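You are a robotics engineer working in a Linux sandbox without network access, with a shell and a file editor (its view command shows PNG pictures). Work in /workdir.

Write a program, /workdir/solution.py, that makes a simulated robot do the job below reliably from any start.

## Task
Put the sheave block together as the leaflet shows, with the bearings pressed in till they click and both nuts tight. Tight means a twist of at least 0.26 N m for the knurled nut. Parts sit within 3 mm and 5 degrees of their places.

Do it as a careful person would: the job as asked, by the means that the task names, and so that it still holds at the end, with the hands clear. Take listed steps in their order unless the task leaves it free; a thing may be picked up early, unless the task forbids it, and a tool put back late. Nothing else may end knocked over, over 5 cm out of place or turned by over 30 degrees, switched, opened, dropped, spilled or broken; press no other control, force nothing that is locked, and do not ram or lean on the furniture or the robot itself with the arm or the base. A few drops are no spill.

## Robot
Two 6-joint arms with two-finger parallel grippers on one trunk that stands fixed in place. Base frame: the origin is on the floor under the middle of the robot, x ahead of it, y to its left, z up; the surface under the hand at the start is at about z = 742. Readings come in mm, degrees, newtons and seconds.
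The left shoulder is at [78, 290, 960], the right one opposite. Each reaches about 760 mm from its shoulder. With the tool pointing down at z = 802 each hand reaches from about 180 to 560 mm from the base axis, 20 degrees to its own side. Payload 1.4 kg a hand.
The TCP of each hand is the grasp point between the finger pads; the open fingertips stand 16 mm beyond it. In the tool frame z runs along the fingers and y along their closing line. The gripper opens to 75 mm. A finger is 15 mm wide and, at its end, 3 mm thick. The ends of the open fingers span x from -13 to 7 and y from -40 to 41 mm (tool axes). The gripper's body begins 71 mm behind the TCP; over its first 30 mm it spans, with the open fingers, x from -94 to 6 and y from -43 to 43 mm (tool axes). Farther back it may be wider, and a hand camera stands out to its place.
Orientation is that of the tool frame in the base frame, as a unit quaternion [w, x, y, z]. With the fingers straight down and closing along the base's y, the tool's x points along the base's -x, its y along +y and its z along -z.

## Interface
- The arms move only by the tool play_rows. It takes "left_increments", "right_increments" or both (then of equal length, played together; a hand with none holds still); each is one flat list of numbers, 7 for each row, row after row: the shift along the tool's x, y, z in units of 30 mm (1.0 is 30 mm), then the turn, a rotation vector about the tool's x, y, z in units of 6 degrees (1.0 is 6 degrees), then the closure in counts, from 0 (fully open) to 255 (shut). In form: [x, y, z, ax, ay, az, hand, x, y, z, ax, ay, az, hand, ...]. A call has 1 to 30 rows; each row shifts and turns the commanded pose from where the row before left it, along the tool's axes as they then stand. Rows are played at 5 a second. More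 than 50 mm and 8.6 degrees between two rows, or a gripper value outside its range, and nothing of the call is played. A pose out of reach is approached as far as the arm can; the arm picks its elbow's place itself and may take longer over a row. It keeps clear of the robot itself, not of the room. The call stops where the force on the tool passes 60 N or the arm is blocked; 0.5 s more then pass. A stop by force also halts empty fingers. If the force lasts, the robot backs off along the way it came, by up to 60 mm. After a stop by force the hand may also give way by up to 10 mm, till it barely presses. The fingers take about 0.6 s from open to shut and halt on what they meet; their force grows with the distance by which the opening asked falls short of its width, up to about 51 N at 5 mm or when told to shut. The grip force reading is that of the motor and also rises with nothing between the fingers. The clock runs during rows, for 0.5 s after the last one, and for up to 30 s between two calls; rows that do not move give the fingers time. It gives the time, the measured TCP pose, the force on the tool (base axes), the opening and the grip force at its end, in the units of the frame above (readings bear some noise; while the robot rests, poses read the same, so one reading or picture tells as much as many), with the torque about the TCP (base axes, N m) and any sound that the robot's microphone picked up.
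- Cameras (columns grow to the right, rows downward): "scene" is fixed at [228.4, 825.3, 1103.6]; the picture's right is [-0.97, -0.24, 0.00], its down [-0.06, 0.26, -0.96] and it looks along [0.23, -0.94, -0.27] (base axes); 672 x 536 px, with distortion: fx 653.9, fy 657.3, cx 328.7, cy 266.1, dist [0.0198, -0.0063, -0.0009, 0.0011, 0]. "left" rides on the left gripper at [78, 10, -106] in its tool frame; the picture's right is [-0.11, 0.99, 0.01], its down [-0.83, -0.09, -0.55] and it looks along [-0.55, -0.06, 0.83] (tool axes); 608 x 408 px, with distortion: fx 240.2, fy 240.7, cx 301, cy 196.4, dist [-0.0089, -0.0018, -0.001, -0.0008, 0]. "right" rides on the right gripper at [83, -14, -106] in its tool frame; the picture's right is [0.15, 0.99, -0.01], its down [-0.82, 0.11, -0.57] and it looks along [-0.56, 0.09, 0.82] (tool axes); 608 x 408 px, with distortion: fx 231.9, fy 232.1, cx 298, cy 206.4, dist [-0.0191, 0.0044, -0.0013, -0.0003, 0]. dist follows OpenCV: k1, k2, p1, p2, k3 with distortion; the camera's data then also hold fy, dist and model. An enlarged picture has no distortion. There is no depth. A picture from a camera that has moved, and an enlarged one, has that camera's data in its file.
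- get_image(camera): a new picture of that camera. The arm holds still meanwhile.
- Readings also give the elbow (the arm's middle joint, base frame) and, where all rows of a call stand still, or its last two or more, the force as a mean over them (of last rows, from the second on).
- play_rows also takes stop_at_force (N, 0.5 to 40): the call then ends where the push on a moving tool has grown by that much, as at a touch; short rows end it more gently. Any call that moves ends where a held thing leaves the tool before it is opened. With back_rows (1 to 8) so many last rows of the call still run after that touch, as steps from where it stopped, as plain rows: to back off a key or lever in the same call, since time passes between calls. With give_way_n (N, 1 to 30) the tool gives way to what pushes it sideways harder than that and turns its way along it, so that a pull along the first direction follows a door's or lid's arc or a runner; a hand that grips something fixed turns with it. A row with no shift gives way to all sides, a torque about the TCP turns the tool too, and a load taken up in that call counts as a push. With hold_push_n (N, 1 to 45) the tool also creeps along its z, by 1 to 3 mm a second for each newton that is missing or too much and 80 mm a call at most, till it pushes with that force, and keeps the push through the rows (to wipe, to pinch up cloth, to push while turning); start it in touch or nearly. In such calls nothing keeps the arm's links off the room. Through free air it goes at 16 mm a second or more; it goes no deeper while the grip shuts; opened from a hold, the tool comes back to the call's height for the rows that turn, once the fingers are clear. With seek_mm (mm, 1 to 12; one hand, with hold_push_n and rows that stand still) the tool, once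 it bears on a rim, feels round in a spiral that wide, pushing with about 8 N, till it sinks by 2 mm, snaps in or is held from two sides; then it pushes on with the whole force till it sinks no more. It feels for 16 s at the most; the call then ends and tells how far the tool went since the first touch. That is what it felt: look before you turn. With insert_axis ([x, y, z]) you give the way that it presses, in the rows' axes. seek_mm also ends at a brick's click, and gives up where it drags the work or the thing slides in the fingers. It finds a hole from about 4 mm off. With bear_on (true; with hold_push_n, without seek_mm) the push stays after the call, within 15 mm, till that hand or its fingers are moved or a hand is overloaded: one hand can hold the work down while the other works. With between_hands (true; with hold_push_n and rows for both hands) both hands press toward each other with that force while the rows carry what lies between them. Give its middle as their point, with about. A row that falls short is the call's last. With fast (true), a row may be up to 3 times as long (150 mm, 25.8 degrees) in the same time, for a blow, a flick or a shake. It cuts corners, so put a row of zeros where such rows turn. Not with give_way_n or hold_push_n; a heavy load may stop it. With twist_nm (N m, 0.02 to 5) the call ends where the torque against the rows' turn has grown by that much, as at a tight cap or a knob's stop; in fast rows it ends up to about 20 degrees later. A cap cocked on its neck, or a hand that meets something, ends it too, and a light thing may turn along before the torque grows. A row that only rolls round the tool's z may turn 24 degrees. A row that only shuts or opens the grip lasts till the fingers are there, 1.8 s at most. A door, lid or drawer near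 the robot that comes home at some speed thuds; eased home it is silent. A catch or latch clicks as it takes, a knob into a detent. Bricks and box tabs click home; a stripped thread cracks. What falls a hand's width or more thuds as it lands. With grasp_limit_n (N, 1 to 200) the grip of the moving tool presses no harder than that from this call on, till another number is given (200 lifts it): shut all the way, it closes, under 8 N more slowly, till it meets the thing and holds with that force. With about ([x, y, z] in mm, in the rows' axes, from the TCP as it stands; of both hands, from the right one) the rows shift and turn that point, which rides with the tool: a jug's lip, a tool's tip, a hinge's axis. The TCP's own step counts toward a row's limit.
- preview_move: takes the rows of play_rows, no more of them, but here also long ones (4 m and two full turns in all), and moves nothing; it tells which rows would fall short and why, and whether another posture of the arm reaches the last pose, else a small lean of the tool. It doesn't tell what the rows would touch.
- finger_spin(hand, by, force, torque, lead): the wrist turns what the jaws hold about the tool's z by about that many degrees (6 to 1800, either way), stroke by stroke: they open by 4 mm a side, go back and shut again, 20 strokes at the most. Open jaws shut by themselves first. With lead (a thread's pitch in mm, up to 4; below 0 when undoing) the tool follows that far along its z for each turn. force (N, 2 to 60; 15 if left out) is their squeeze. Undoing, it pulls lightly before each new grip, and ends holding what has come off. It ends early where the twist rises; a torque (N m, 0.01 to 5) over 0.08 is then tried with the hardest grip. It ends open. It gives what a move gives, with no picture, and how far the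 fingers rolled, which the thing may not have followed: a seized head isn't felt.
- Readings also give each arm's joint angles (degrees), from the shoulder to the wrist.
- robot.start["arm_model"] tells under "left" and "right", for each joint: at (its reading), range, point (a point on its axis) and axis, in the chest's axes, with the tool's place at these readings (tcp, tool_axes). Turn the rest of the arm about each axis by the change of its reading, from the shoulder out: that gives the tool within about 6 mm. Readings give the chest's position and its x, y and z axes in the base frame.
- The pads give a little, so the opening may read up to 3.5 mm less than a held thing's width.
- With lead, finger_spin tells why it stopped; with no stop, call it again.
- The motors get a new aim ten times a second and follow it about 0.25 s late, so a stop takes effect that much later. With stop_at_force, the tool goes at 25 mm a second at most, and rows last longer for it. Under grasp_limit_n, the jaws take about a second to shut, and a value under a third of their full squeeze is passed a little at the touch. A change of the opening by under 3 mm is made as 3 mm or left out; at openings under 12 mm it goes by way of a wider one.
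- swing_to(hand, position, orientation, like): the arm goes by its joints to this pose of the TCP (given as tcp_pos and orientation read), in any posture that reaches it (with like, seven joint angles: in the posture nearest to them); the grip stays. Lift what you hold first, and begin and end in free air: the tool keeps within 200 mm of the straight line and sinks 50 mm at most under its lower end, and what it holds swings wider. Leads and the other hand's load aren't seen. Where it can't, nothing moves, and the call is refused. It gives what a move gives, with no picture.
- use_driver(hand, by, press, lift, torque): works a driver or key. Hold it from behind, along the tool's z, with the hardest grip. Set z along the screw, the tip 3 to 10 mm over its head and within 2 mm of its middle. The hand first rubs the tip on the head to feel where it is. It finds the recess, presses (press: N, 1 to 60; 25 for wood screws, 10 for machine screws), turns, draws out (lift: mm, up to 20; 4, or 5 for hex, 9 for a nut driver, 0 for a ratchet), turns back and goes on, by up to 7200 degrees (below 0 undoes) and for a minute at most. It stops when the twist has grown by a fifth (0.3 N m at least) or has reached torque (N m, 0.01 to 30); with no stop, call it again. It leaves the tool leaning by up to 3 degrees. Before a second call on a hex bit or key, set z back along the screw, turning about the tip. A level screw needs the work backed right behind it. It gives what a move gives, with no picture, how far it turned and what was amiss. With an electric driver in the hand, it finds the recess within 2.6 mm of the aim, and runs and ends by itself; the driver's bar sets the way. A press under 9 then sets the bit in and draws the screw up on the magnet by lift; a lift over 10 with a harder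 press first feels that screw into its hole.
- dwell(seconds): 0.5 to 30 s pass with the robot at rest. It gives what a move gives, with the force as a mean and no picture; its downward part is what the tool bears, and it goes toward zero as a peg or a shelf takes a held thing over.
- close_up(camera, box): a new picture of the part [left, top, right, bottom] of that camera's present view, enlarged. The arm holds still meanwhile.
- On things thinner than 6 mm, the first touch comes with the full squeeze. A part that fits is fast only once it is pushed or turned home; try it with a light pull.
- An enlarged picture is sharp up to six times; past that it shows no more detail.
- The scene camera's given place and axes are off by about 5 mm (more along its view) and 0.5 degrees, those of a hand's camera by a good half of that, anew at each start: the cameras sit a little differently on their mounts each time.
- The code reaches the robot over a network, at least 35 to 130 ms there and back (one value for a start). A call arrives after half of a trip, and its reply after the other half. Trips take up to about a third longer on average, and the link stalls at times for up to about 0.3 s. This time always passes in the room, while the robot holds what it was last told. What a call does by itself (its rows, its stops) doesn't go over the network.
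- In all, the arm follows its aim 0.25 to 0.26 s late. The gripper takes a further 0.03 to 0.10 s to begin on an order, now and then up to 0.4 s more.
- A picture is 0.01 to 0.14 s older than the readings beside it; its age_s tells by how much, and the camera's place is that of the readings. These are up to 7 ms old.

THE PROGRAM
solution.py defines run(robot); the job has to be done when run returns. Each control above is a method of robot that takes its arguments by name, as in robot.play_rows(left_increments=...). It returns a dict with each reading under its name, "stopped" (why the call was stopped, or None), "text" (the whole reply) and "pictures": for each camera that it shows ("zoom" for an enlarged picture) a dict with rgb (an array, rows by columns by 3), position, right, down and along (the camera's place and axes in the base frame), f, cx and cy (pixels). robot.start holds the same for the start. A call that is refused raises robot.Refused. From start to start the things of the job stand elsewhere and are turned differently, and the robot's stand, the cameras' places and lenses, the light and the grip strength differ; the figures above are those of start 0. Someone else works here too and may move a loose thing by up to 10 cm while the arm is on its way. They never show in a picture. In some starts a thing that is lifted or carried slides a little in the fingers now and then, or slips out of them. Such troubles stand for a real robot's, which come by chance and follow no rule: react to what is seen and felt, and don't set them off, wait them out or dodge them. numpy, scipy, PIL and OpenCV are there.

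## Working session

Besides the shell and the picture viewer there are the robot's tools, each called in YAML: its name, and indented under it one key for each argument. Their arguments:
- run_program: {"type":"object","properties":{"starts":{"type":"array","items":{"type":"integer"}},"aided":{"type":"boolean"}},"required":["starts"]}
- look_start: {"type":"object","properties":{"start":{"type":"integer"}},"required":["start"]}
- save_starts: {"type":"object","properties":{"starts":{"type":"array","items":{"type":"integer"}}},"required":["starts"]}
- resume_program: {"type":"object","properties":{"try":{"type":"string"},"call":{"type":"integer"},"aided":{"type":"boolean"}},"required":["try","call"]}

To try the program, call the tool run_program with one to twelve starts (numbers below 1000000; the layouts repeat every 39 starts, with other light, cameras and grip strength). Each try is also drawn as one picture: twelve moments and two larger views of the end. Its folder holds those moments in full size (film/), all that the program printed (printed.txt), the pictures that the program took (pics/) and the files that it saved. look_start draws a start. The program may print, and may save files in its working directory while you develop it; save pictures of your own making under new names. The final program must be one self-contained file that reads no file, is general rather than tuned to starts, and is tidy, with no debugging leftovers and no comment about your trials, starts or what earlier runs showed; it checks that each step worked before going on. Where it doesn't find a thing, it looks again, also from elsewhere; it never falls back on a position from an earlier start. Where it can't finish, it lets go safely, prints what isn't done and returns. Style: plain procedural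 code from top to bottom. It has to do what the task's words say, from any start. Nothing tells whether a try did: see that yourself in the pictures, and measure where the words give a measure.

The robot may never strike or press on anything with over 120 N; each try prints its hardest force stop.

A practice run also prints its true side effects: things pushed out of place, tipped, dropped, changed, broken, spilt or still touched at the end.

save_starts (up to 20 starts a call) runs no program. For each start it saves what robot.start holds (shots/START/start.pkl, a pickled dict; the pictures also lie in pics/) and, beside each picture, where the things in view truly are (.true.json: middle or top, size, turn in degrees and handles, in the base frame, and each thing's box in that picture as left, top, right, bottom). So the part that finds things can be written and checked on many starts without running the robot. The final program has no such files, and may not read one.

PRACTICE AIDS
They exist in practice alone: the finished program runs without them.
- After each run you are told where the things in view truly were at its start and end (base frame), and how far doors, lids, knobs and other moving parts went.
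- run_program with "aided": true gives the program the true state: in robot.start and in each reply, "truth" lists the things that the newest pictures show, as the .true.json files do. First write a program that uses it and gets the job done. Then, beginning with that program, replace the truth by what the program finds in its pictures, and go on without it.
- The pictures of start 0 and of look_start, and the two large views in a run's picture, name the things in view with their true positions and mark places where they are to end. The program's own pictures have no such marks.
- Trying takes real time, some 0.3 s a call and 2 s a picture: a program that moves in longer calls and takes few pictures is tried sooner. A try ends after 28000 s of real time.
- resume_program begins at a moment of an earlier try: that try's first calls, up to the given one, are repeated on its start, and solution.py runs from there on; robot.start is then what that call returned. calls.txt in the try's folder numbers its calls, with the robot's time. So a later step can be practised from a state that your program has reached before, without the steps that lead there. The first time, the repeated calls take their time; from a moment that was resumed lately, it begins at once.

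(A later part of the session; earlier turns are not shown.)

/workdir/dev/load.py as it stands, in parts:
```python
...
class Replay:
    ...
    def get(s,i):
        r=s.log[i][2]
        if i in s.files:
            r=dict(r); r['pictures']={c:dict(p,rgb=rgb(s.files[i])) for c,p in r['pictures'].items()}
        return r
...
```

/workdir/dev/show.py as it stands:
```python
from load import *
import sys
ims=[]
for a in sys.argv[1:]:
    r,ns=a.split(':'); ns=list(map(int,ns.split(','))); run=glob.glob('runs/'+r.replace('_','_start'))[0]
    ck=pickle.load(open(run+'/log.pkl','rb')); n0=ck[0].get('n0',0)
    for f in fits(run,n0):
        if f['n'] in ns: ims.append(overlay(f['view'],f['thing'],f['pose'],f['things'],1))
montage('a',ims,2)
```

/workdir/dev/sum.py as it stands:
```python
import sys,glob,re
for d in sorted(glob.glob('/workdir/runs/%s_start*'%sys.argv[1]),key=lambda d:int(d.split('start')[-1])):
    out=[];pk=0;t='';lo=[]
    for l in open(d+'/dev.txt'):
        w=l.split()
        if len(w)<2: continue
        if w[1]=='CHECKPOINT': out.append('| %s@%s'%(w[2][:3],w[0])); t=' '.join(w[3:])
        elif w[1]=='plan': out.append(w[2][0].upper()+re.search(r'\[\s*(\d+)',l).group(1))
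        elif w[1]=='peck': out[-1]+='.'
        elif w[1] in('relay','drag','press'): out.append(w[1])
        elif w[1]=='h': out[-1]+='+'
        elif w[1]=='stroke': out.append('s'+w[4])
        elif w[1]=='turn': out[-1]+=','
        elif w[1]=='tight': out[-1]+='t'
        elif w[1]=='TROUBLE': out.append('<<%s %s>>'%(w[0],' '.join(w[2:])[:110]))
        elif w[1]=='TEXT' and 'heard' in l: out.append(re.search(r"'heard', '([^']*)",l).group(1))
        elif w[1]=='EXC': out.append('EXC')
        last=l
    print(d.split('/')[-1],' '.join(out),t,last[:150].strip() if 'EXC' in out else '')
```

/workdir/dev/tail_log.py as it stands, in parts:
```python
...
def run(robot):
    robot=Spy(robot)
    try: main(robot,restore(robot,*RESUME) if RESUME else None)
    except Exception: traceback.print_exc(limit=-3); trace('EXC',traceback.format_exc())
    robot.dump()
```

run_program:
  starts: [42,44,45,51,57,68,74,77]
  aided: true

```text
start 42: the program ran to its end; ended at 317 s after 255 calls; force stops 0; side effects: the hand isn't clear of tp sheave1; picture: runs/022_start42/film.png
truly, at the start (base frame, mm): pulley wall plate middle [571.0, -38.0, 776.0], turned -84.0 degrees; cover plate middle [423.0, -19.0, 753.0], turned 101.0 degrees; steel pillar middle [400.0, 149.0, 762.0], turned 148.0 degrees; brass spacer middle [653.0, -330.0, 744.0], turned -84.0 degrees; brass spacer middle [566.0, -290.0, 744.0], turned 140.0 degrees; pulley sheave middle [619.0, -212.0, 748.0], turned -35.0 degrees; keeper roller middle [433.0, 378.0, 762.0], turned 67.0 degrees; thick washer middle [522.0, 302.0, 757.0], turned 72.0 degrees; brass spacer middle [545.0, 156.0, 744.0], turned 155.0 degrees; brass spacer middle [468.0, 91.0, 744.0], turned 139.0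 degrees; pulley sheave middle [569.0, -385.0, 748.0], turned 25.0 degrees; keeper roller middle [617.0, 127.0, 762.0], turned -61.0 degrees; thick washer middle [510.0, 243.0, 757.0], turned 116.0 degrees; flanged bearing middle [470.0, -200.0, 747.0], turned -86.0 degrees; knurled nut middle [452.0, -272.0, 746.0], turned -132.0 degrees; flanged bearing middle [364.0, -23.0, 747.0], turned 126.0 degrees
truly, at the end (base frame, mm): pulley wall plate middle [520.0, -35.0, 776.0], turned -96.0 degrees; cover plate middle [415.0, -19.0, 753.0], turned 94.0 degrees; steel pillar middle [400.0, 149.0, 762.0], turned 148.0 degrees; brass spacer middle [653.0, -330.0, 744.0], turned -84.0 degrees; pulley sheave middle [525.0, 18.0, 764.0], turned 5.0 degrees; keeper roller middle [433.0, 378.0, 762.0], turned 67.0 degrees; thick washer middle [522.0, 302.0, 757.0], turned 72.0 degrees; brass spacer middle [526.0, 19.0, 750.0], turned 131.0 degrees; brass spacer middle [468.0, 91.0, 744.0], turned 139.0 degrees; pulley sheave middle [514.0, -89.0, 764.0], turned 87.0 degrees; keeper roller middle [617.0, 127.0, 762.0], turned -61.0 degrees; thick washer middle [510.0, 243.0, 757.0], turned 116.0 degrees; flanged bearing middle [517.0, -73.0, 781.0], turned -85.0 degrees; knurled nut middle [452.0, -272.0, 746.0], turned -132.0 degrees; flanged bearing middle [364.0, -23.0, 747.0], turned 126.0 degrees; knurled nut middle [457.0, -86.0, 746.0], turned 152.0 degrees
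Trying again, as the bearing is not on its post.
Traceback (most recent call last):
  File "solution.py", line 1311, in fit_part
    ease_down(job, plan, seat)
    ~~~~~~~~~^^^^^^^^^^^^^^^^^
  File "solution.py", line 1130, in ease_down
    if height_on_post(job, arm, thing, x, [seat] + [last] * int(last > seat + 3)) < seat + SLACK.get(thing["kind"], 2.5):
       ~~~~~~~~~~~~~~^^^^^^^^^^^^^^^^^^^^^^^^^^^^^^^^^^^^^^^^^^^^^^^^^^^^^^^^^^^^
  File "solution.py", line 933, in height_on_post
    raise Trouble(f"the {thing['kind']} is not on its post")
<run_path>.Trouble: the bearing is not on its post

During handling of the above exception, another exception occurred:

Traceback (most recent call last):
  File "solution.py", line 1349, in assemble
    posts.remove(fit_part(job, kind, posts, seat))
                 ~~~~~~~~^^^^^^^^^^^^^^^^^^^^^^^^
  File "solution.py", line 1322, in fit_part
    recover(job)
    ~~~~~~~^^^^^
  File "solution.py", line 1340, in recover
    raise Trouble("lost " + thing["kind"])
<run_path>.Trouble: lost bearing

start 44: the program ran to its end; ended at 1243 s after 899 calls; force stops 0; side effects: none; picture: runs/022_start44/film.png
truly, at the start (base frame, mm): pulley wall plate middle [576.0, -39.0, 777.0], turned -99.0 degrees; cover plate middle [440.0, 7.0, 755.0], turned 101.0 degrees; steel pillar middle [388.0, 335.0, 764.0], turned -77.0 degrees; brass spacer middle [521.0, 142.0, 746.0], turned 89.0 degrees; brass spacer middle [511.0, -314.0, 746.0], turned -15.0 degrees; pulley sheave middle [507.0, -380.0, 750.0], turned -46.0 degrees; keeper roller middle [509.0, 43.0, 763.0], turned -12.0 degrees; thick washer middle [548.0, 334.0, 758.0], turned -115.0 degrees; brass spacer middle [632.0, 117.0, 746.0],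 turned -39.0 degrees; brass spacer middle [405.0, 169.0, 746.0], turned -3.0 degrees; pulley sheave middle [568.0, -250.0, 750.0], turned -59.0 degrees; keeper roller middle [378.0, 120.0, 763.0], turned 126.0 degrees; thick washer middle [524.0, 276.0, 758.0], turned -111.0 degrees; flanged bearing middle [466.0, 194.0, 749.0], turned 165.0 degrees; knurled nut middle [560.0, 105.0, 748.0], turned 123.0 degrees; flanged bearing middle [487.0, -261.0, 749.0], turned 143.0 degrees
truly, at the end (base frame, mm): pulley wall plate middle [550.0, -63.0, 777.0], turned -95.0 degrees; cover plate middle [551.0, -63.0, 794.0], turned 85.0 degrees; steel pillar middle [551.0, -64.0, 770.0], turned -75.0 degrees; brass spacer middle [556.0, -10.0, 787.0], turned 79.0 degrees; keeper roller middle [560.0, 30.0, 769.0], turned -3.0 degrees; thick washer middle [545.0, -117.0, 798.0], turned -144.0 degrees; brass spacer middle [556.0, -10.0, 752.0], turned -42.0 degrees; pulley sheave middle [555.0, -10.0, 766.0], turned -21.0 degrees; keeper roller middle [542.0, -157.0, 769.0], turned 88.0 degrees; thick washer middle [555.0, -10.0, 798.0], turned -129.0 degrees; flanged bearing middle [555.0, -10.0, 774.0], turned 144.0 degrees; knurled nut middle [555.0, -10.0, 807.0], turned 116.0 degrees
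While pressing a bearing in, the right arm stopped: stopped in row 12 (right hand): the arm was blocked; the commanded pose is now the measured one.
While pressing a bearing in, the left arm stopped: stopped in row 12 (left hand): the arm was blocked; the commanded pose is now the measured one.

start 45: the program ran to its end; ended at 901 s after 678 calls; force stops 0; side effects: none; picture: runs/022_start45/film.png
truly, at the start (base frame, mm): pulley wall plate middle [473.0, 132.0, 781.0], turned -80.0 degrees; cover plate middle [326.0, 70.0, 758.0], turned 95.0 degrees; steel pillar middle [308.0, 340.0, 767.0], turned 107.0 degrees; brass spacer middle [388.0, 71.0, 749.0], turned -16.0 degrees; brass spacer middle [514.0, -231.0, 749.0], turned 84.0 degrees; pulley sheave middle [473.0, -174.0, 753.0], turned -96.0 degrees; keeper roller middle [382.0, 202.0, 767.0], turned -28.0 degrees; thick washer middle [430.0, 417.0, 762.0], turned 103.0 degrees; brass spacer middle [419.0, -299.0, 749.0], turned 85.0 degrees; brass spacer middle [530.0, 255.0, 749.0], turned -74.0 degrees; pulley sheave middle [518.0, -61.0, 753.0], turned -1.0 degrees; keeper roller middle [376.0, 393.0, 767.0], turned -17.0 degrees; thick washer middle [447.0, 359.0, 762.0], turned -79.0 degrees; flanged bearing middle [412.0, 36.0, 752.0], turned -11.0 degrees; knurled nut middle [396.0, 325.0, 751.0], turned -150.0 degrees; flanged bearing middle [369.0, -121.0, 752.0], turned -133.0 degrees
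truly, at the end (base frame, mm): pulley wall plate middle [472.0, 132.0, 781.0], turned -80.0 degrees; cover plate middle [472.0, 132.0, 798.0], turned 100.0 degrees; steel pillar middle [472.0, 132.0, 773.0], turned 121.0 degrees; brass spacer middle [463.0, 185.0, 755.0], turned 12.0 degrees; brass spacer middle [463.0, 185.0, 790.0], turned 134.0 degrees; pulley sheave middle [482.0, 78.0, 769.0], turned -56.0 degrees; keeper roller middle [456.0, 225.0, 773.0], turned -23.0 degrees; thick washer middle [463.0, 185.0, 801.0], turned 84.0 degrees; brass spacer middle [482.0, 79.0, 790.0], turned 110.0 degrees; brass spacer middle [482.0, 79.0, 755.0], turned -88.0 degrees; pulley sheave middle [463.0, 185.0, 769.0], turned -24.0 degrees; keeper roller middle [489.0, 39.0, 773.0], turned -65.0 degrees; thick washer middle [482.0, 79.0, 801.0], turned -86.0 degrees; flanged bearing middle [463.0, 185.0, 777.0], turned 6.0 degrees; knurled nut middle [482.0, 79.0, 810.0], turned 176.0 degrees; flanged bearing middle [482.0, 78.0, 777.0], turned -102.0 degrees
Trying again, as the cover does not slide down its post.
Trying again, as no loose nut is to be seen.
Trying again, as no loose nut is to be seen.
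Trying again, as no loose nut is to be seen.
Trying again, as no loose nut is to be seen.
Trying again, as no loose nut is to be seen.
Traceback (most recent call last):
  File "solution.py", line 1307, in fit_part
    plan = put_on(job, kind, posts, seat)
  File "solution.py", line 1284, in put_on
    plan = plan_step(job, kind, posts, release)
  File "solution.py", line 840, in plan_step
    raise Trouble(f"no loose {kind} is to be seen")
<run_path>.Trouble: no loose nut is to be seen

start 51: the program ran to its end; ended at 413 s after 319 calls; force stops 0; side effects: tp pillar was dropped, not set down; picture: runs/022_start51/film.png
truly, at the start (base frame, mm): pulley wall plate middle [487.0, 44.0, 781.0], turned 99.0 degrees; cover plate middle [333.0, -15.0, 759.0], turned -85.0 degrees; steel pillar middle [292.0, 208.0, 767.0], turned -152.0 degrees; brass spacer middle [300.0, 176.0, 750.0], turned -23.0 degrees; brass spacer middle [410.0, 324.0, 750.0], turned -88.0 degrees; pulley sheave middle [329.0, -371.0, 754.0], turned 102.0 degrees; keeper roller middle [381.0, 191.0, 767.0], turned 26.0 degrees; thick washer middle [484.0, 282.0, 762.0], turned -89.0 degrees; brass spacer middle [377.0, 372.0, 750.0], turned 1.0 degrees; brass spacer middle [408.0, 120.0, 750.0], turned 162.0 degrees; pulley sheave middle [445.0, -166.0, 754.0], turned -150.0 degrees; keeper roller middle [310.0, 250.0, 767.0], turned -169.0 degrees; thick washer middle [469.0, 227.0, 762.0], turned -100.0 degrees; flanged bearing middle [262.0, 51.0, 753.0], turned -148.0 degrees; knurled nut middle [347.0, -250.0, 752.0], turned -131.0 degrees; flanged bearing middle [506.0, -133.0, 753.0], turned 144.0 degrees
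truly, at the end (base frame, mm): pulley wall plate middle [487.0, 44.0, 781.0], turned 99.0 degrees; cover plate middle [333.0, -15.0, 759.0], turned -85.0 degrees; steel pillar middle [289.0, 208.0, 767.0], turned -135.0 degrees; brass spacer middle [479.0, 97.0, 791.0], turned 8.0 degrees; brass spacer middle [496.0, -10.0, 756.0], turned -127.0 degrees; pulley sheave middle [495.0, -9.0, 770.0], turned -149.0 degrees; keeper roller middle [381.0, 191.0, 767.0], turned 26.0 degrees; thick washer middle [484.0, 282.0, 762.0], turned -89.0 degrees; brass spacer middle [495.0, -9.0, 791.0], turned 124.0 degrees; pulley sheave middle [479.0, 97.0, 770.0], turned -111.0 degrees; keeper roller middle [310.0, 250.0, 767.0], turned -169.0 degrees; thick washer middle [469.0, 227.0, 762.0], turned -100.0 degrees; flanged bearing middle [479.0, 97.0, 778.0], turned -89.0 degrees; knurled nut middle [347.0, -250.0, 752.0], turned -131.0 degrees; flanged bearing middle [495.0, -9.0, 778.0], turned 156.0 degrees; knurled nut middle [422.0, -305.0, 752.0], turned -40.0 degrees
Trying again, as the left arm stopped: stopped in row 8 (left hand): the held thing left the tool; the commanded pose is now the measured one.
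Traceback (most recent call last):
  File "solution.py", line 1027, in pick
    move(job, arm, raised(job, arm, tool_pose(arm)), step=15)
    ~~~~^^^^^^^^^^^^^^^^^^^^^^^^^^^^^^^^^^^^^^^^^^^^^^^^^^^^^
  File "solution.py", line 342, in move
    play(job, arm, [np.clip(aim, JOINT_LOW - 4 * DEG, JOINT_HIGH + 4 * DEG) for aim in aims + aims[-1:]])
    ~~~~^^^^^^^^^^^^^^^^^^^^^^^^^^^^^^^^^^^^^^^^^^^^^^^^^^^^^^^^^^^^^^^^^^^^^^^^^^^^^^^^^^^^^^^^^^^^^^^^^
  File "solution.py", line 293, in play
    raise Trouble(f"the {arm['name']} arm stopped: {reply['stopped'] or 'out of reach'}")
<run_path>.Trouble: the left arm stopped: stopped in row 8 (left hand): the held thing left the tool; the commanded pose is now the measured one

During handling of the above exception, another exception occurred:

Traceback (most recent call last):
  File "solution.py", line 1349, in assemble
    posts.remove(fit_part(job, kind, posts, seat))
                 ~~~~~~~~^^^^^^^^^^^^^^^^^^^^^^^^
  File "solution.py", line 1322, in fit_part
    recover(job)
    ~~~~~~~^^^^^
  File "solution.py", line 1340, in recover
    raise Trouble("lost " + thing["kind"])
<run_path>.Trouble: lost pillar

start 57: the program ran to its end; ended at 523 s after 382 calls; force stops 0; side effects: none; picture: runs/022_start57/film.png
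truly, at the start (base frame, mm): pulley wall plate middle [553.0, 27.0, 770.0], turned -68.0 degrees; cover plate middle [443.0, 33.0, 747.0], turned 105.0 degrees; steel pillar middle [458.0, 199.0, 756.0], turned 115.0 degrees; brass spacer middle [394.0, 155.0, 738.0], turned -66.0 degrees; brass spacer middle [514.0, -70.0, 738.0], turned -171.0 degrees; pulley sheave middle [581.0, -300.0, 742.0], turned -118.0 degrees; keeper roller middle [382.0, 257.0, 756.0], turned -88.0 degrees; thick washer middle [473.0, 362.0, 751.0], turned 116.0 degrees; brass spacer middle [502.0, -196.0, 738.0], turned 138.0 degrees; brass spacer middle [580.0, 149.0, 738.0], turned 153.0 degrees; pulley sheave middle [422.0, -189.0, 742.0], turned -23.0 degrees; keeper roller middle [638.0, 11.0, 756.0], turned -136.0 degrees; thick washer middle [483.0, 299.0, 751.0], turned -111.0 degrees; flanged bearing middle [439.0, -131.0, 741.0], turned 85.0 degrees; knurled nut middle [371.0, 195.0, 740.0], turned 142.0 degrees; flanged bearing middle [574.0, -216.0, 741.0], turned -106.0 degrees
truly, at the end (base frame, mm): pulley wall plate middle [521.0, 44.0, 770.0], turned -74.0 degrees; cover plate middle [443.0, 33.0, 747.0], turned 105.0 degrees; steel pillar middle [520.0, 44.0, 762.0], turned 100.0 degrees; brass spacer middle [505.0, 96.0, 780.0], turned -19.0 degrees; brass spacer middle [535.0, -8.0, 780.0], turned 132.0 degrees; pulley sheave middle [536.0, -8.0, 758.0], turned -40.0 degrees; keeper roller middle [494.0, 134.0, 762.0], turned -102.0 degrees; thick washer middle [473.0, 362.0, 751.0], turned 116.0 degrees; brass spacer middle [505.0, 96.0, 744.0], turned 132.0 degrees; pulley sheave middle [506.0, 96.0, 758.0], turned -21.0 degrees; keeper roller middle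 [638.0, 11.0, 756.0], turned -136.0 degrees; thick washer middle [483.0, 299.0, 751.0], turned -111.0 degrees; flanged bearing middle [506.0, 96.0, 767.0], turned 110.0 degrees; knurled nut middle [371.0, 195.0, 740.0], turned 142.0 degrees; flanged bearing middle [536.0, -8.0, 767.0], turned -84.0 degrees; knurled nut middle [398.0, -113.0, 740.0], turned -125.0 degrees
Trying again, as no hand can take the roller to its post.
Trying again, as no hand can take the roller to its post.
Trying again, as no hand can take the roller to its post.
Trying again, as no hand can take the roller to its post.
Trying again, as no hand can take the roller to its post.
Traceback (most recent call last):
  File "solution.py", line 1349, in assemble
    posts.remove(fit_part(job, kind, posts, seat))
                 ~~~~~~~~^^^^^^^^^^^^^^^^^^^^^^^^
  File "solution.py", line 1307, in fit_part
    plan = put_on(job, kind, posts, seat)
  File "solution.py", line 1293, in put_on
    raise Trouble(f"no hand can take the {kind} to its post")
<run_path>.Trouble: no hand can take the roller to its post

start 68: the program ran to its end; ended at 193 s after 161 calls; force stops 0; side effects: none; picture: runs/022_start68/film.png
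truly, at the start (base frame, mm): pulley wall plate middle [591.0, -66.0, 772.0], turned -87.0 degrees; cover plate middle [429.0, -136.0, 750.0], turned 77.0 degrees; steel pillar middle [485.0, 123.0, 759.0], turned -126.0 degrees; brass spacer middle [547.0, 355.0, 741.0], turned -47.0 degrees; brass spacer middle [472.0, -385.0, 741.0], turned 43.0 degrees; pulley sheave middle [565.0, -298.0, 745.0], turned 13.0 degrees; keeper roller middle [426.0, 182.0, 758.0], turned -135.0 degrees; thick washer middle [593.0, 231.0, 754.0], turned -119.0 degrees; brass spacer middle [385.0, -267.0, 741.0], turned -1.0 degrees; brass spacer middle [617.0, 69.0, 741.0], turned 160.0 degrees; pulley sheave middle [478.0, -287.0, 745.0], turned -80.0 degrees; keeper roller middle [488.0, -39.0, 758.0], turned 155.0 degrees; thick washer middle [587.0, 178.0, 754.0], turned -107.0 degrees; flanged bearing middle [505.0, -9.0, 744.0], turned -119.0 degrees; knurled nut middle [517.0, 181.0, 743.0], turned 162.0 degrees; flanged bearing middle [578.0, -416.0, 744.0], turned 154.0 degrees
truly, at the end (base frame, mm): pulley wall plate middle [571.0, -78.0, 772.0], turned -77.0 degrees; cover plate middle [429.0, -136.0, 750.0], turned 77.0 degrees; steel pillar middle [485.0, 123.0, 759.0], turned -126.0 degrees; brass spacer middle [547.0, 355.0, 741.0], turned -47.0 degrees; brass spacer middle [559.0, -25.0, 747.0], turned 98.0 degrees; pulley sheave middle [507.0, -368.0, 745.0], turned 12.0 degrees; keeper roller middle [426.0, 182.0, 758.0], turned -135.0 degrees; thick washer middle [593.0, 231.0, 754.0], turned -119.0 degrees; brass spacer middle [583.0, -130.0, 747.0], turned 17.0 degrees; brass spacer middle [617.0, 69.0, 741.0], turned 160.0 degrees; pulley sheave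 middle [478.0, -287.0, 745.0], turned -80.0 degrees; keeper roller middle [488.0, -39.0, 758.0], turned 155.0 degrees; thick washer middle [587.0, 178.0, 754.0], turned -107.0 degrees; flanged bearing middle [502.0, -10.0, 744.0], turned -122.0 degrees; knurled nut middle [517.0, 181.0, 743.0], turned 162.0 degrees; flanged bearing middle [578.0, -416.0, 744.0], turned 154.0 degrees
Trying again, as the sheave is not where it was.
Traceback (most recent call last):
  File "solution.py", line 1295, in put_on
    pick(job, plan)
    ~~~~^^^^^^^^^^^
  File "solution.py", line 1023, in pick
    must_see(job, arm, thing)
    ~~~~~~~~^^^^^^^^^^^^^^^^^
  File "solution.py", line 902, in must_see
    raise Trouble(f"the {thing['kind']} is not where it was")
<run_path>.Trouble: the sheave is not where it was

During handling of the above exception, another exception occurred:

Traceback (most recent call last):
  File "solution.py", line 1349, in assemble
    posts.remove(fit_part(job, kind, posts, seat))
                 ~~~~~~~~^^^^^^^^^^^^^^^^^^^^^^^^
  File "solution.py", line 1322, in fit_part
    recover(job)
    ~~~~~~~^^^^^
  File "solution.py", line 1340, in recover
    raise Trouble("lost " + thing["kind"])
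<run_path>.Trouble: lost sheave

start 74: the program ran to its end; ended at 313 s after 240 calls; force stops 0; side effects: none; picture: runs/022_start74/film.png
truly, at the start (base frame, mm): pulley wall plate middle [502.0, 40.0, 783.0], turned -122.0 degrees; cover plate middle [357.0, 15.0, 761.0], turned 82.0 degrees; steel pillar middle [520.0, 429.0, 770.0], turned 179.0 degrees; brass spacer middle [300.0, 4.0, 752.0], turned -163.0 degrees; brass spacer middle [384.0, 192.0, 752.0], turned 31.0 degrees; pulley sheave middle [423.0, -106.0, 756.0], turned -16.0 degrees; keeper roller middle [295.0, 210.0, 769.0], turned 101.0 degrees; thick washer middle [509.0, 301.0, 765.0], turned -88.0 degrees; brass spacer middle [428.0, 98.0, 752.0], turned -17.0 degrees; brass spacer middle [379.0, -314.0, 752.0], turned -99.0 degrees; pulley sheave middle [393.0, -197.0, 756.0], turned 132.0 degrees; keeper roller middle [431.0, 156.0, 769.0], turned 137.0 degrees; thick washer middle [512.0, 244.0, 765.0], turned -66.0 degrees; flanged bearing middle [313.0, -120.0, 755.0], turned 119.0 degrees; knurled nut middle [418.0, 392.0, 754.0], turned -169.0 degrees; flanged bearing middle [509.0, -198.0, 755.0], turned 163.0 degrees
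truly, at the end (base frame, mm): pulley wall plate middle [502.0, 40.0, 783.0], turned -122.0 degrees; cover plate middle [357.0, 15.0, 761.0], turned 82.0 degrees; steel pillar middle [520.0, 429.0, 770.0], turned 179.0 degrees; brass spacer middle [300.0, 4.0, 752.0], turned -163.0 degrees; brass spacer middle [530.0, 86.0, 758.0], turned 26.0 degrees; pulley sheave middle [531.0, 86.0, 772.0], turned 36.0 degrees; keeper roller middle [295.0, 210.0, 769.0], turned 101.0 degrees; thick washer middle [509.0, 301.0, 765.0], turned -88.0 degrees; brass spacer middle [428.0, 98.0, 752.0], turned -17.0 degrees; brass spacer middle [474.0, -6.0, 758.0], turned -67.0 degrees; pulley sheave middle [474.0, -6.0, 772.0], turned 150.0 degrees; keeper roller middle [431.0, 156.0, 769.0], turned 137.0 degrees; thick washer middle [512.0, 244.0, 765.0], turned -66.0 degrees; flanged bearing middle [347.0, -174.0, 755.0], turned 118.0 degrees; knurled nut middle [418.0, 392.0, 754.0], turned -169.0 degrees; flanged bearing middle [474.0, -6.0, 780.0], turned -166.0 degrees
Trying again, as the bearing is not where it was.
Traceback (most recent call last):
  File "solution.py", line 1295, in put_on
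    pick(job, plan)
    ~~~~^^^^^^^^^^^
  File "solution.py", line 1023, in pick
    must_see(job, arm, thing)
    ~~~~~~~~^^^^^^^^^^^^^^^^^
  File "solution.py", line 902, in must_see
    raise Trouble(f"the {thing['kind']} is not where it was")
<run_path>.Trouble: the bearing is not where it was

During handling of the above exception, another exception occurred:

Traceback (most recent call last):
  File "solution.py", line 1349, in assemble
    posts.remove(fit_part(job, kind, posts, seat))
                 ~~~~~~~~^^^^^^^^^^^^^^^^^^^^^^^^
  File "solution.py", line 1322, in fit_part
    recover(job)
    ~~~~~~~^^^^^
  File "solution.py", line 1340, in recover
    raise Trouble("lost " + thing["kind"])
<run_path>.Trouble: lost bearing

start 77: the program ran to its end; ended at 312 s after 236 calls; force stops 0; side effects: the hand isn't clear of tp plate; picture: runs/022_start77/film.png
truly, at the start (base frame, mm): pulley wall plate middle [559.0, -13.0, 775.0], turned -97.0 degrees; cover plate middle [455.0, -4.0, 753.0], turned 94.0 degrees; steel pillar middle [450.0, 213.0, 761.0], turned -106.0 degrees; brass spacer middle [554.0, 198.0, 744.0], turned 76.0 degrees; brass spacer middle [464.0, -169.0, 744.0], turned -86.0 degrees; pulley sheave middle [624.0, -165.0, 748.0], turned -73.0 degrees; keeper roller middle [557.0, 296.0, 769.0], turned 129.0 degrees; thick washer middle [542.0, 354.0, 756.0], turned -82.0 degrees; brass spacer middle [466.0, -226.0, 744.0], turned 165.0 degrees; brass spacer middle [625.0, 193.0, 744.0], turned 89.0 degrees; pulley sheave middle [654.0, -330.0, 748.0], turned -56.0 degrees; keeper roller middle [404.0, 139.0, 761.0], turned -89.0 degrees; thick washer middle [518.0, 303.0, 756.0], turned 97.0 degrees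; flanged bearing middle [654.0, -27.0, 747.0], turned 151.0 degrees; knurled nut middle [654.0, 120.0, 746.0], turned -53.0 degrees; flanged bearing middle [526.0, -216.0, 747.0], turned -129.0 degrees
truly, at the end (base frame, mm): pulley wall plate middle [546.0, -16.0, 775.0], turned -96.0 degrees; cover plate middle [455.0, -4.0, 753.0], turned 94.0 degrees; steel pillar middle [450.0, 213.0, 761.0], turned -106.0 degrees; brass spacer middle [551.0, 39.0, 750.0], turned 76.0 degrees; brass spacer middle [464.0, -169.0, 744.0], turned -86.0 degrees; pulley sheave middle [540.0, -69.0, 764.0], turned -34.0 degrees; keeper roller middle [557.0, 296.0, 769.0], turned 129.0 degrees; thick washer middle [542.0, 354.0, 756.0], turned -82.0 degrees; brass spacer middle [625.0, 193.0, 744.0], turned 89.0 degrees; pulley sheave middle [551.0, 38.0, 764.0], turned -3.0 degrees; keeper roller middle [404.0, 139.0, 761.0], turned -89.0 degrees; thick washer middle [518.0, 303.0, 756.0], turned 97.0 degrees; flanged bearing middle [654.0, -27.0, 747.0], turned 151.0 degrees; knurled nut middle [654.0, 120.0, 746.0], turned -53.0 degrees; flanged bearing middle [540.0, -69.0, 773.0], turned -135.0 degrees; knurled nut middle [502.0, 183.0, 746.0], turned 53.0 degrees
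Trying again, as the fingers closed to 7.4 mm on the bearing.
Traceback (most recent call last):
  File "solution.py", line 1311, in fit_part
    ease_down(job, plan, seat)
    ~~~~~~~~~^^^^^^^^^^^^^^^^^
  File "solution.py", line 1132, in ease_down
    grasp(job, dict(plan, take=plan["put"]))
    ~~~~~^^^^^^^^^^^^^^^^^^^^^^^^^^^^^^^^^^^
  File "solution.py", line 1008, in grasp
    raise Trouble(f"the fingers closed to {arm['gap']} mm on the {thing['kind']}")
<run_path>.Trouble: the fingers closed to 7.4 mm on the bearing

During handling of the above exception, another exception occurred:

Traceback (most recent call last):
  File "solution.py", line 1349, in assemble
    posts.remove(fit_part(job, kind, posts, seat))
                 ~~~~~~~~^^^^^^^^^^^^^^^^^^^^^^^^
  File "solution.py", line 1322, in fit_part
    recover(job)
    ~~~~~~~^^^^^
  File "solution.py", line 1340, in recover
    raise Trouble("lost " + thing["kind"])
<run_path>.Trouble: lost bearing
```

```bash
cd /workdir && python3 dev/sum.py 022
```

```text
022_start42 | spa@96 drag R20.. | spa@134 L20. | she@165 drag R20. | she@204 R31. | bea@226 R14.. <<253 the bearing is not on its post>> EXC t=282 real=370 <run_path>.Trouble: lost bearing
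022_start44 | spa@96 drag R20. | spa@128 R31. | she@150 R20. | she@171 R31. | bea@192 R20. press snap | bea@231 L31.. press snap | spa@275 L31. | spa@297 L40. | pil@320 L36. | rol@343 R20.. | rol@370 L26.. | cov@397 R31...... | was@440 L31. | was@463 L40.. | nut@487 R31. s19,,,,,,,,,,,,,,tttttt,tttttt,ttttttttttttttttt | nut@674 L31.. s15,,,,,,,,,,,,,,,,,,,t t=900 real=1619 
022_start45 | spa@96 L14. | spa@118 L14.. | she@144 R26. | she@166 L31. | bea@189 L7.. press snap+ | bea@238 L20.. press snap | spa@279 R26. | spa@302 R40. | pil@323 L14.. | rol@350 L14.. | rol@376 L14. | cov@399 L14.. <<467 the cover does not slide down its post>> | was@478 L14. | was@499 L14.. | nut@524 L14.. s23,,,,,,,,,,,tttttt,ttttttt | nut@668 <<668 no loose nut is to be seen>> <<670 no loose nut is to be seen>> <<672 no loose nut is to be seen>> <<674 no loose nut is to be seen>> <<676 no loose nut is to be seen>> <<678 no loose nut is to be seen>> EXC t=889 real=1453 <run_path>.Trouble: no loose nut is to be seen
022_start51 | spa@96 L14. | spa@118 L20. | she@139 R20. | she@163 R31. | bea@185 L7.. press snap+ | bea@226 R20. press snap | spa@264 L7. | spa@286 L20. | pil@307 L14 <<317 the left arm stopped: stopped in row 8 (left hand): the held thing left the tool; the commanded pose is now th>> EXC t=396 real=524 <run_path>.Trouble: lost pillar
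022_start57 | spa@96 drag L20. | spa@131 R26. | she@153 R31. | she@174 L36. | bea@199 R26. press snap | bea@234 L26. press snap | spa@268 L14. | spa@290 R26. | pil@312 drag L20.. | rol@349 L14. | rol@372 <<372 no hand can take the roller to its post>> <<374 no hand can take the roller to its post>> <<376 no hand can take the roller to its post>> <<378 no hand can take the roller to its post>> <<380 no hand can take the roller to its post>> <<382 no hand can take the roller to its post>> EXC t=497 real=618 <run_path>.Trouble: no hand can take the roller to its post
022_start68 | spa@96 drag R26. | spa@131 R20. | she@153 R26 <<159 the sheave is not where it was>> EXC t=182 real=252 <run_path>.Trouble: lost sheave
022_start74 | spa@96 R14. | spa@116 L20. | she@139 R14. | she@160 L26... | bea@191 R14. press snap+ | bea@230 L20 <<238 the bearing is not where it was>> EXC t=293 real=388 <run_path>.Trouble: lost bearing
022_start77 | spa@96 drag R20. | spa@130 L26. | she@152 drag R31. | she@185 R36. | bea@208 R20. <<234 the fingers closed to 7.4 mm on the bearing>> EXC t=275 real=351 <run_path>.Trouble: lost bearing
```

```bash
cd /workdir && sed -i "s/except Exception: traceback.print_exc(limit=-3); trace/except Exception as e: print(repr(e)); trace/" dev/tail_log.py && cat > dev/lg.sh <<'E'
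#!/bin/bash
# lg.sh 022_42 from to
awk -v a=$2 -v b=$3 '$1+0>=a && $1+0<=b' /workdir/runs/${1/_/_start}/dev.txt | sed -E 's/ +/ /g; s/\[ /[/g; s/ \]/]/g; s/share //; s/([0-9]\.[0-9])[0-9]/\1/g' | cut -c1-130
E
chmod +x dev/lg.sh; dev/lg.sh 022_42 96 112;  dev/lg.sh 022_42 165 180; dev/lg.sh 022_42 236 253; echo; dev/lg.sh 022_77 214 234; echo;  dev/lg.sh 022_51 307 317; python3 dev/show.py 022_42:246,253 022_77:228,229
```

```text
96 seed plate [569.5 -32.0 737.8] [-1.4 5.9 -1.1] 0.6
96 seed cover [421.3 -13.8 750.1] [-1.7 5.1 -0.8] 0.6
96 seed pillar [397.3 154.1 737.9] [-2.6 5.1 -1.0] 0.5
96 seed spacer [654.1 -323.9 738.1] [1.1 6.0 -0.8] 0.7
96 seed spacer [565.8 -284.8 738.1] [-0.1 5.1 -0.8] 0.7
96 seed sheave [619.2 -206.2 738.2] [0.2 5.7 -0.7] 0.7
96 seed roller [428.6 383.8 738.1] [-4.3 5.8 -0.9] 0.7
96 seed washer [518.0 309.0 754.1] [-3.9 7.0 -0.8] 0.6
96 seed spacer [541.9 161.5 738.0] [-3.0 5.5 -0.9] 0.6
96 seed spacer [465.0 96.1 737.9] [-2.9 5.1 -1.0] 0.6
96 seed sheave [570.2 -379.8 738.1] [1.2 5.1 -0.8] 0.6
96 seed roller [615.1 133.0 738.0] [-1.8 6.0 -0.9] 0.6
96 seed washer [506.8 249.1 754.0] [-3.1 6.1 -0.9] 0.6
96 seed bearing [469.7 -195.7 737.8] [-0.2 4.2 -1.1] 0.6
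96 seed nut [452.7 -267.4 738.1] [0.7 4.5 -0.8] 0.6
96 seed bearing [362.6 -19.3 737.7] [-1.3 3.6 -1.2] 0.7
96 CHECKPOINT spacer t=89 real=147
96 drag right 31.0 [-40. 0. 0.]
99 look plate 0.8 [-1.8 -0.5 0.2 -0.1 0.1 0.1]
100 settle [-0.4 0.5 1.0]
102 [-13.0 -3.6 -0.] [10.1, 1.7, -2.4]
103 [-24.2 -5.6 -0.] [9.8, 1.3, -1.3]
104 [-33.1 -7.3 -0.] [10.6, 1.2, -2.2]
105 [-41.2 -8.6 0.] [8.9, 1.4, -2.1]
108 look plate 0.3 [0.4 1.3 0.4 0.0 -0.1 -3.8]
109 look plate 0.7 [0.5 1.5 0.0 0.0 -0.0 -8.1]
109 plan right 2.2 [20. 1.7 8.8] 0
112 look spacer 0.8 [0.7 -0.5 -0.7 0. 0. -0.]
165 seat spacer 0.8 [-0.1 0.1 -0.5 -0.2 0.0 0.]
165 seat spacer 0.1 [0.3 -0.1 0.5 0.2 0.2 -0.]
165 CHECKPOINT sheave t=195 real=257
165 drag right 26.0 [-7.5 12.9 0.]
169 look plate 0.7 [0.5 -7.3 -1.8 -0.5 -0.1 -0.0]
170 settle [-1.8 1.0 -0.9]
171 settle [2.0 1.1 0.3]
172 settle [-1.3 -0.5 -3.9]
174 [-0.8 1.2 -0.] [0.8, -3.5, -0.6]
175 [-1.4 1.9 -0.] [-1.1, -7.4, -0.5]
176 [-2.7 2.1 0.] [-0.7, -9.0, -0.4]
177 [-4.6 2.5 0.] [-1.6, -8.9, 0.7]
178 [-6.1 2.9 0.] [-3.4, -12.2, 0.1]
179 [-13.3 14.4 0.] [0.6, -8.1, 1.2]
237 held bearing 0.8 [0.1 0.1 0.0 0.3 -0.4 0.]
240 look plate 0.7 [0.9 0.2 0.2 0.1 -0.2 -0.0]
241 held bearing 0.8 [-0.0 0.0 0.0 0.2 -0.0 0.]
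243 peck [-2.5 0.7 -1.9] [4.9 -0.8 7.2]
244 look plate 0.7 [-0.4 -0.8 -0.4 -0.1 -0.1 -0.0]
245 held bearing 0.8 [-0.9 0.0 0.9 0.0 -4.2 -0.]
245 miss [-3.6 0. 0.] -0.0 [-3.0 0.0 -0.6]
247 peck [7.3 0.7 -5.9] [6.1 -1.6 -0.3]
248 lower 44.0 [8.5 2.0 48.5] [5.8 -0.7 2.1]
249 lower 32 [9.4 1.7 36.2] [5.5 0.6 2.7]
252 look plate 0.4 [4.3 2.2 0.3 -0.0 0.2 -1.0]
253 seat bearing 0.0 [0.4 0.2 -2.9 -0.3 0.7 -0.]
253 seat bearing 0.1 [-0.7 -0.6 -4.2 1.0 -0.9 0.]
253 TROUBLE the bearing is not on its post

214 settle [-2.4 -0.5 -2.4]
215 settle [-2.3 0.1 -2.1]
216 settle [-0.5 0.2 -0.7]
217 shut 24.8 21.7
219 held bearing 0.8 [0.1 -0.0 0.1 0.0 -0.4 -0.]
222 look plate 0.7 [0.4 -0.8 -0.1 -0.0 -0.1 -0.1]
223 held bearing 0.8 [0.0 0.0 -0.0 0.0 -0.0 0.]
225 peck [-0.5 0.5 -10.7] [0.8 -0.5 1.6]
226 lower 44.0 [-0.2 0.5 54.4] [5.6 0.1 8.4]
229 look plate 0.7 [0.1 0.5 0.6 0.0 0.0 -0.0]
230 seat bearing 0.3 [0.2 -0.1 -1.9 0.7 0.5 -0.]
230 seat bearing 0.7 [-0.4 -0.2 1.0 0.7 -0.2 0.]
231 settle [-1.3 0.8 -2.2]
232 settle [-0.8 0.2 -2.1]
233 settle [0.6 0.2 -1.5]
234 shut 7.4 21.2
234 TROUBLE the fingers closed to 7.4 mm on the bearing

307 seat spacer 0.9 [0.0 0.0 -0.1 -0.1 0.1 0.]
307 CHECKPOINT pillar t=396 real=524
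307 plan left 2.7 [14. -66.7 -31.2] 0
310 look pillar 0.8 [0.4 0.3 0.4 0.0 0.0 0.]
312 look pillar 0.8 [0.2 -0.5 0.0 -0. 0. 0.]
313 settle [-1.7 -1.5 -1.3]
314 settle [-0.9 -0.1 -0.7]
315 shut 17.1 21.7
316 TEXT [('stopped', 'stopped in row 8 (left hand): the held thing left the tool; the commanded pose is now the measured one')]
317 TROUBLE the left arm stopped: stopped in row 8 (left hand): the held thing left the tool; the commanded pose is now the measur
```

```bash
cd /workdir && cat > dev/t34.py <<'E'
from load import *
import re
rows=[]
for d in glob.glob('/workdir/runs/%s_start*'%sys.argv[1]):
    st,log=pickle.load(open(d+'/log.pkl','rb')); first=False; n0=st.get('n0',0)
    for l in open(d+'/dev.txt'):
        w=l.split()
        if len(w)<2: continue
        if w[1]=='plan': name=w[2]; first=True
        if w[1]=='peck' and first:
            v=np.array(re.search(r'\[(.*?)\]',l).group(1).split(),float); a=log[int(w[0])-1-n0][2][name+'_joint angles']; rows.append([a[3],*v]); first=False
R=np.array(sorted(rows))
for lo,hi in((0,45),(45,55),(55,65),(65,75),(75,90),(90,150)):
    r=R[(R[:,0]>=lo)&(R[:,0]<hi)]
    if len(r): print(lo,hi,len(r),'mean',r[:,1:3].mean(0),'sd',r[:,1:3].std(0),'ok',np.mean(r[:,3]<-5))
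print(R[:3])
E
python3 dev/t34.py 022; python3 - <<'E'
import pickle
st,log=pickle.load(open('/workdir/runs/022_start42/log.pkl','rb'))
for n in(242,243,246,247): print(n,log[n-1][0],log[n-1][2]['right_joint angles'],log[n-1][2]['right_tcp_pos'],log[n-1][1].get('position'))
st,log=pickle.load(open('/workdir/runs/022_start51/log.pkl','rb'))
for n in(314,315,316,317): r=log[n-1][2];print(n,r['time'],r['left_tcp_pos'],r['left_finger_gap'],r['left_gripper_force'],r.get('heard'),len(log[n-1][1].get('left_increments',[]))//7)
E
```

```text
0 45 5 mean [ 0.8  -0.05] sd [1.69 0.5 ] ok 0.6
45 55 18 mean [-0.01  0.35] sd [1.66 0.52] ok 0.8333333333333334
55 65 23 mean [-0.35  0.37] sd [1.3  0.62] ok 0.782608695652174
65 75 8 mean [-0.4   0.32] sd [0.39 0.45] ok 0.625
75 90 7 mean [-1.45  0.26] sd [1.4  0.27] ok 0.42857142857142855
90 150 5 mean [-0.36  0.25] sd [0.72 0.27] ok 0.6
[[ 32.1    3.61   0.21  -2.32]
 [ 36.8   -0.57   0.72 -16.01]
 [ 41.4   -0.12  -0.02  -7.9 ]]
242 swing_to [25.3, 58.9, 0.0, 46.0, 63.8, 93.4, 0.7] [517.8, -93.4, 847.3] [522.5675162830478, -96.24395101226504, 857.8889119098096]
243 play_rows [25.8, 58.8, 0.0, 49.8, 60.6, 92.9, 0.2] [513.1, -90.4, 831.6] None
246 swing_to [24.7, 74.2, 0.0, 18.1, 82.8, 93.5, 0.7] [516.4, -100.4, 838.8] [520.4794092426764, -96.9972634065917, 835.5608421444092]
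247 play_rows [25.9, 70.7, 0.0, 27.5, 73.7, 92.6, 0.0] [522.6, -84.0, 827.4] None
314 405.5 [286.6, 206.2, 794.6] 30.9 0.0 None 2
315 407.2 [288.8, 205.0, 796.3] 17.1 21.7 None 2
316 409.7 [290.1, 206.8, 883.4] 0.0 25.8 None 8
317 410.4 [290.1, 206.7, 883.4] 0.0 25.7 None 0
```

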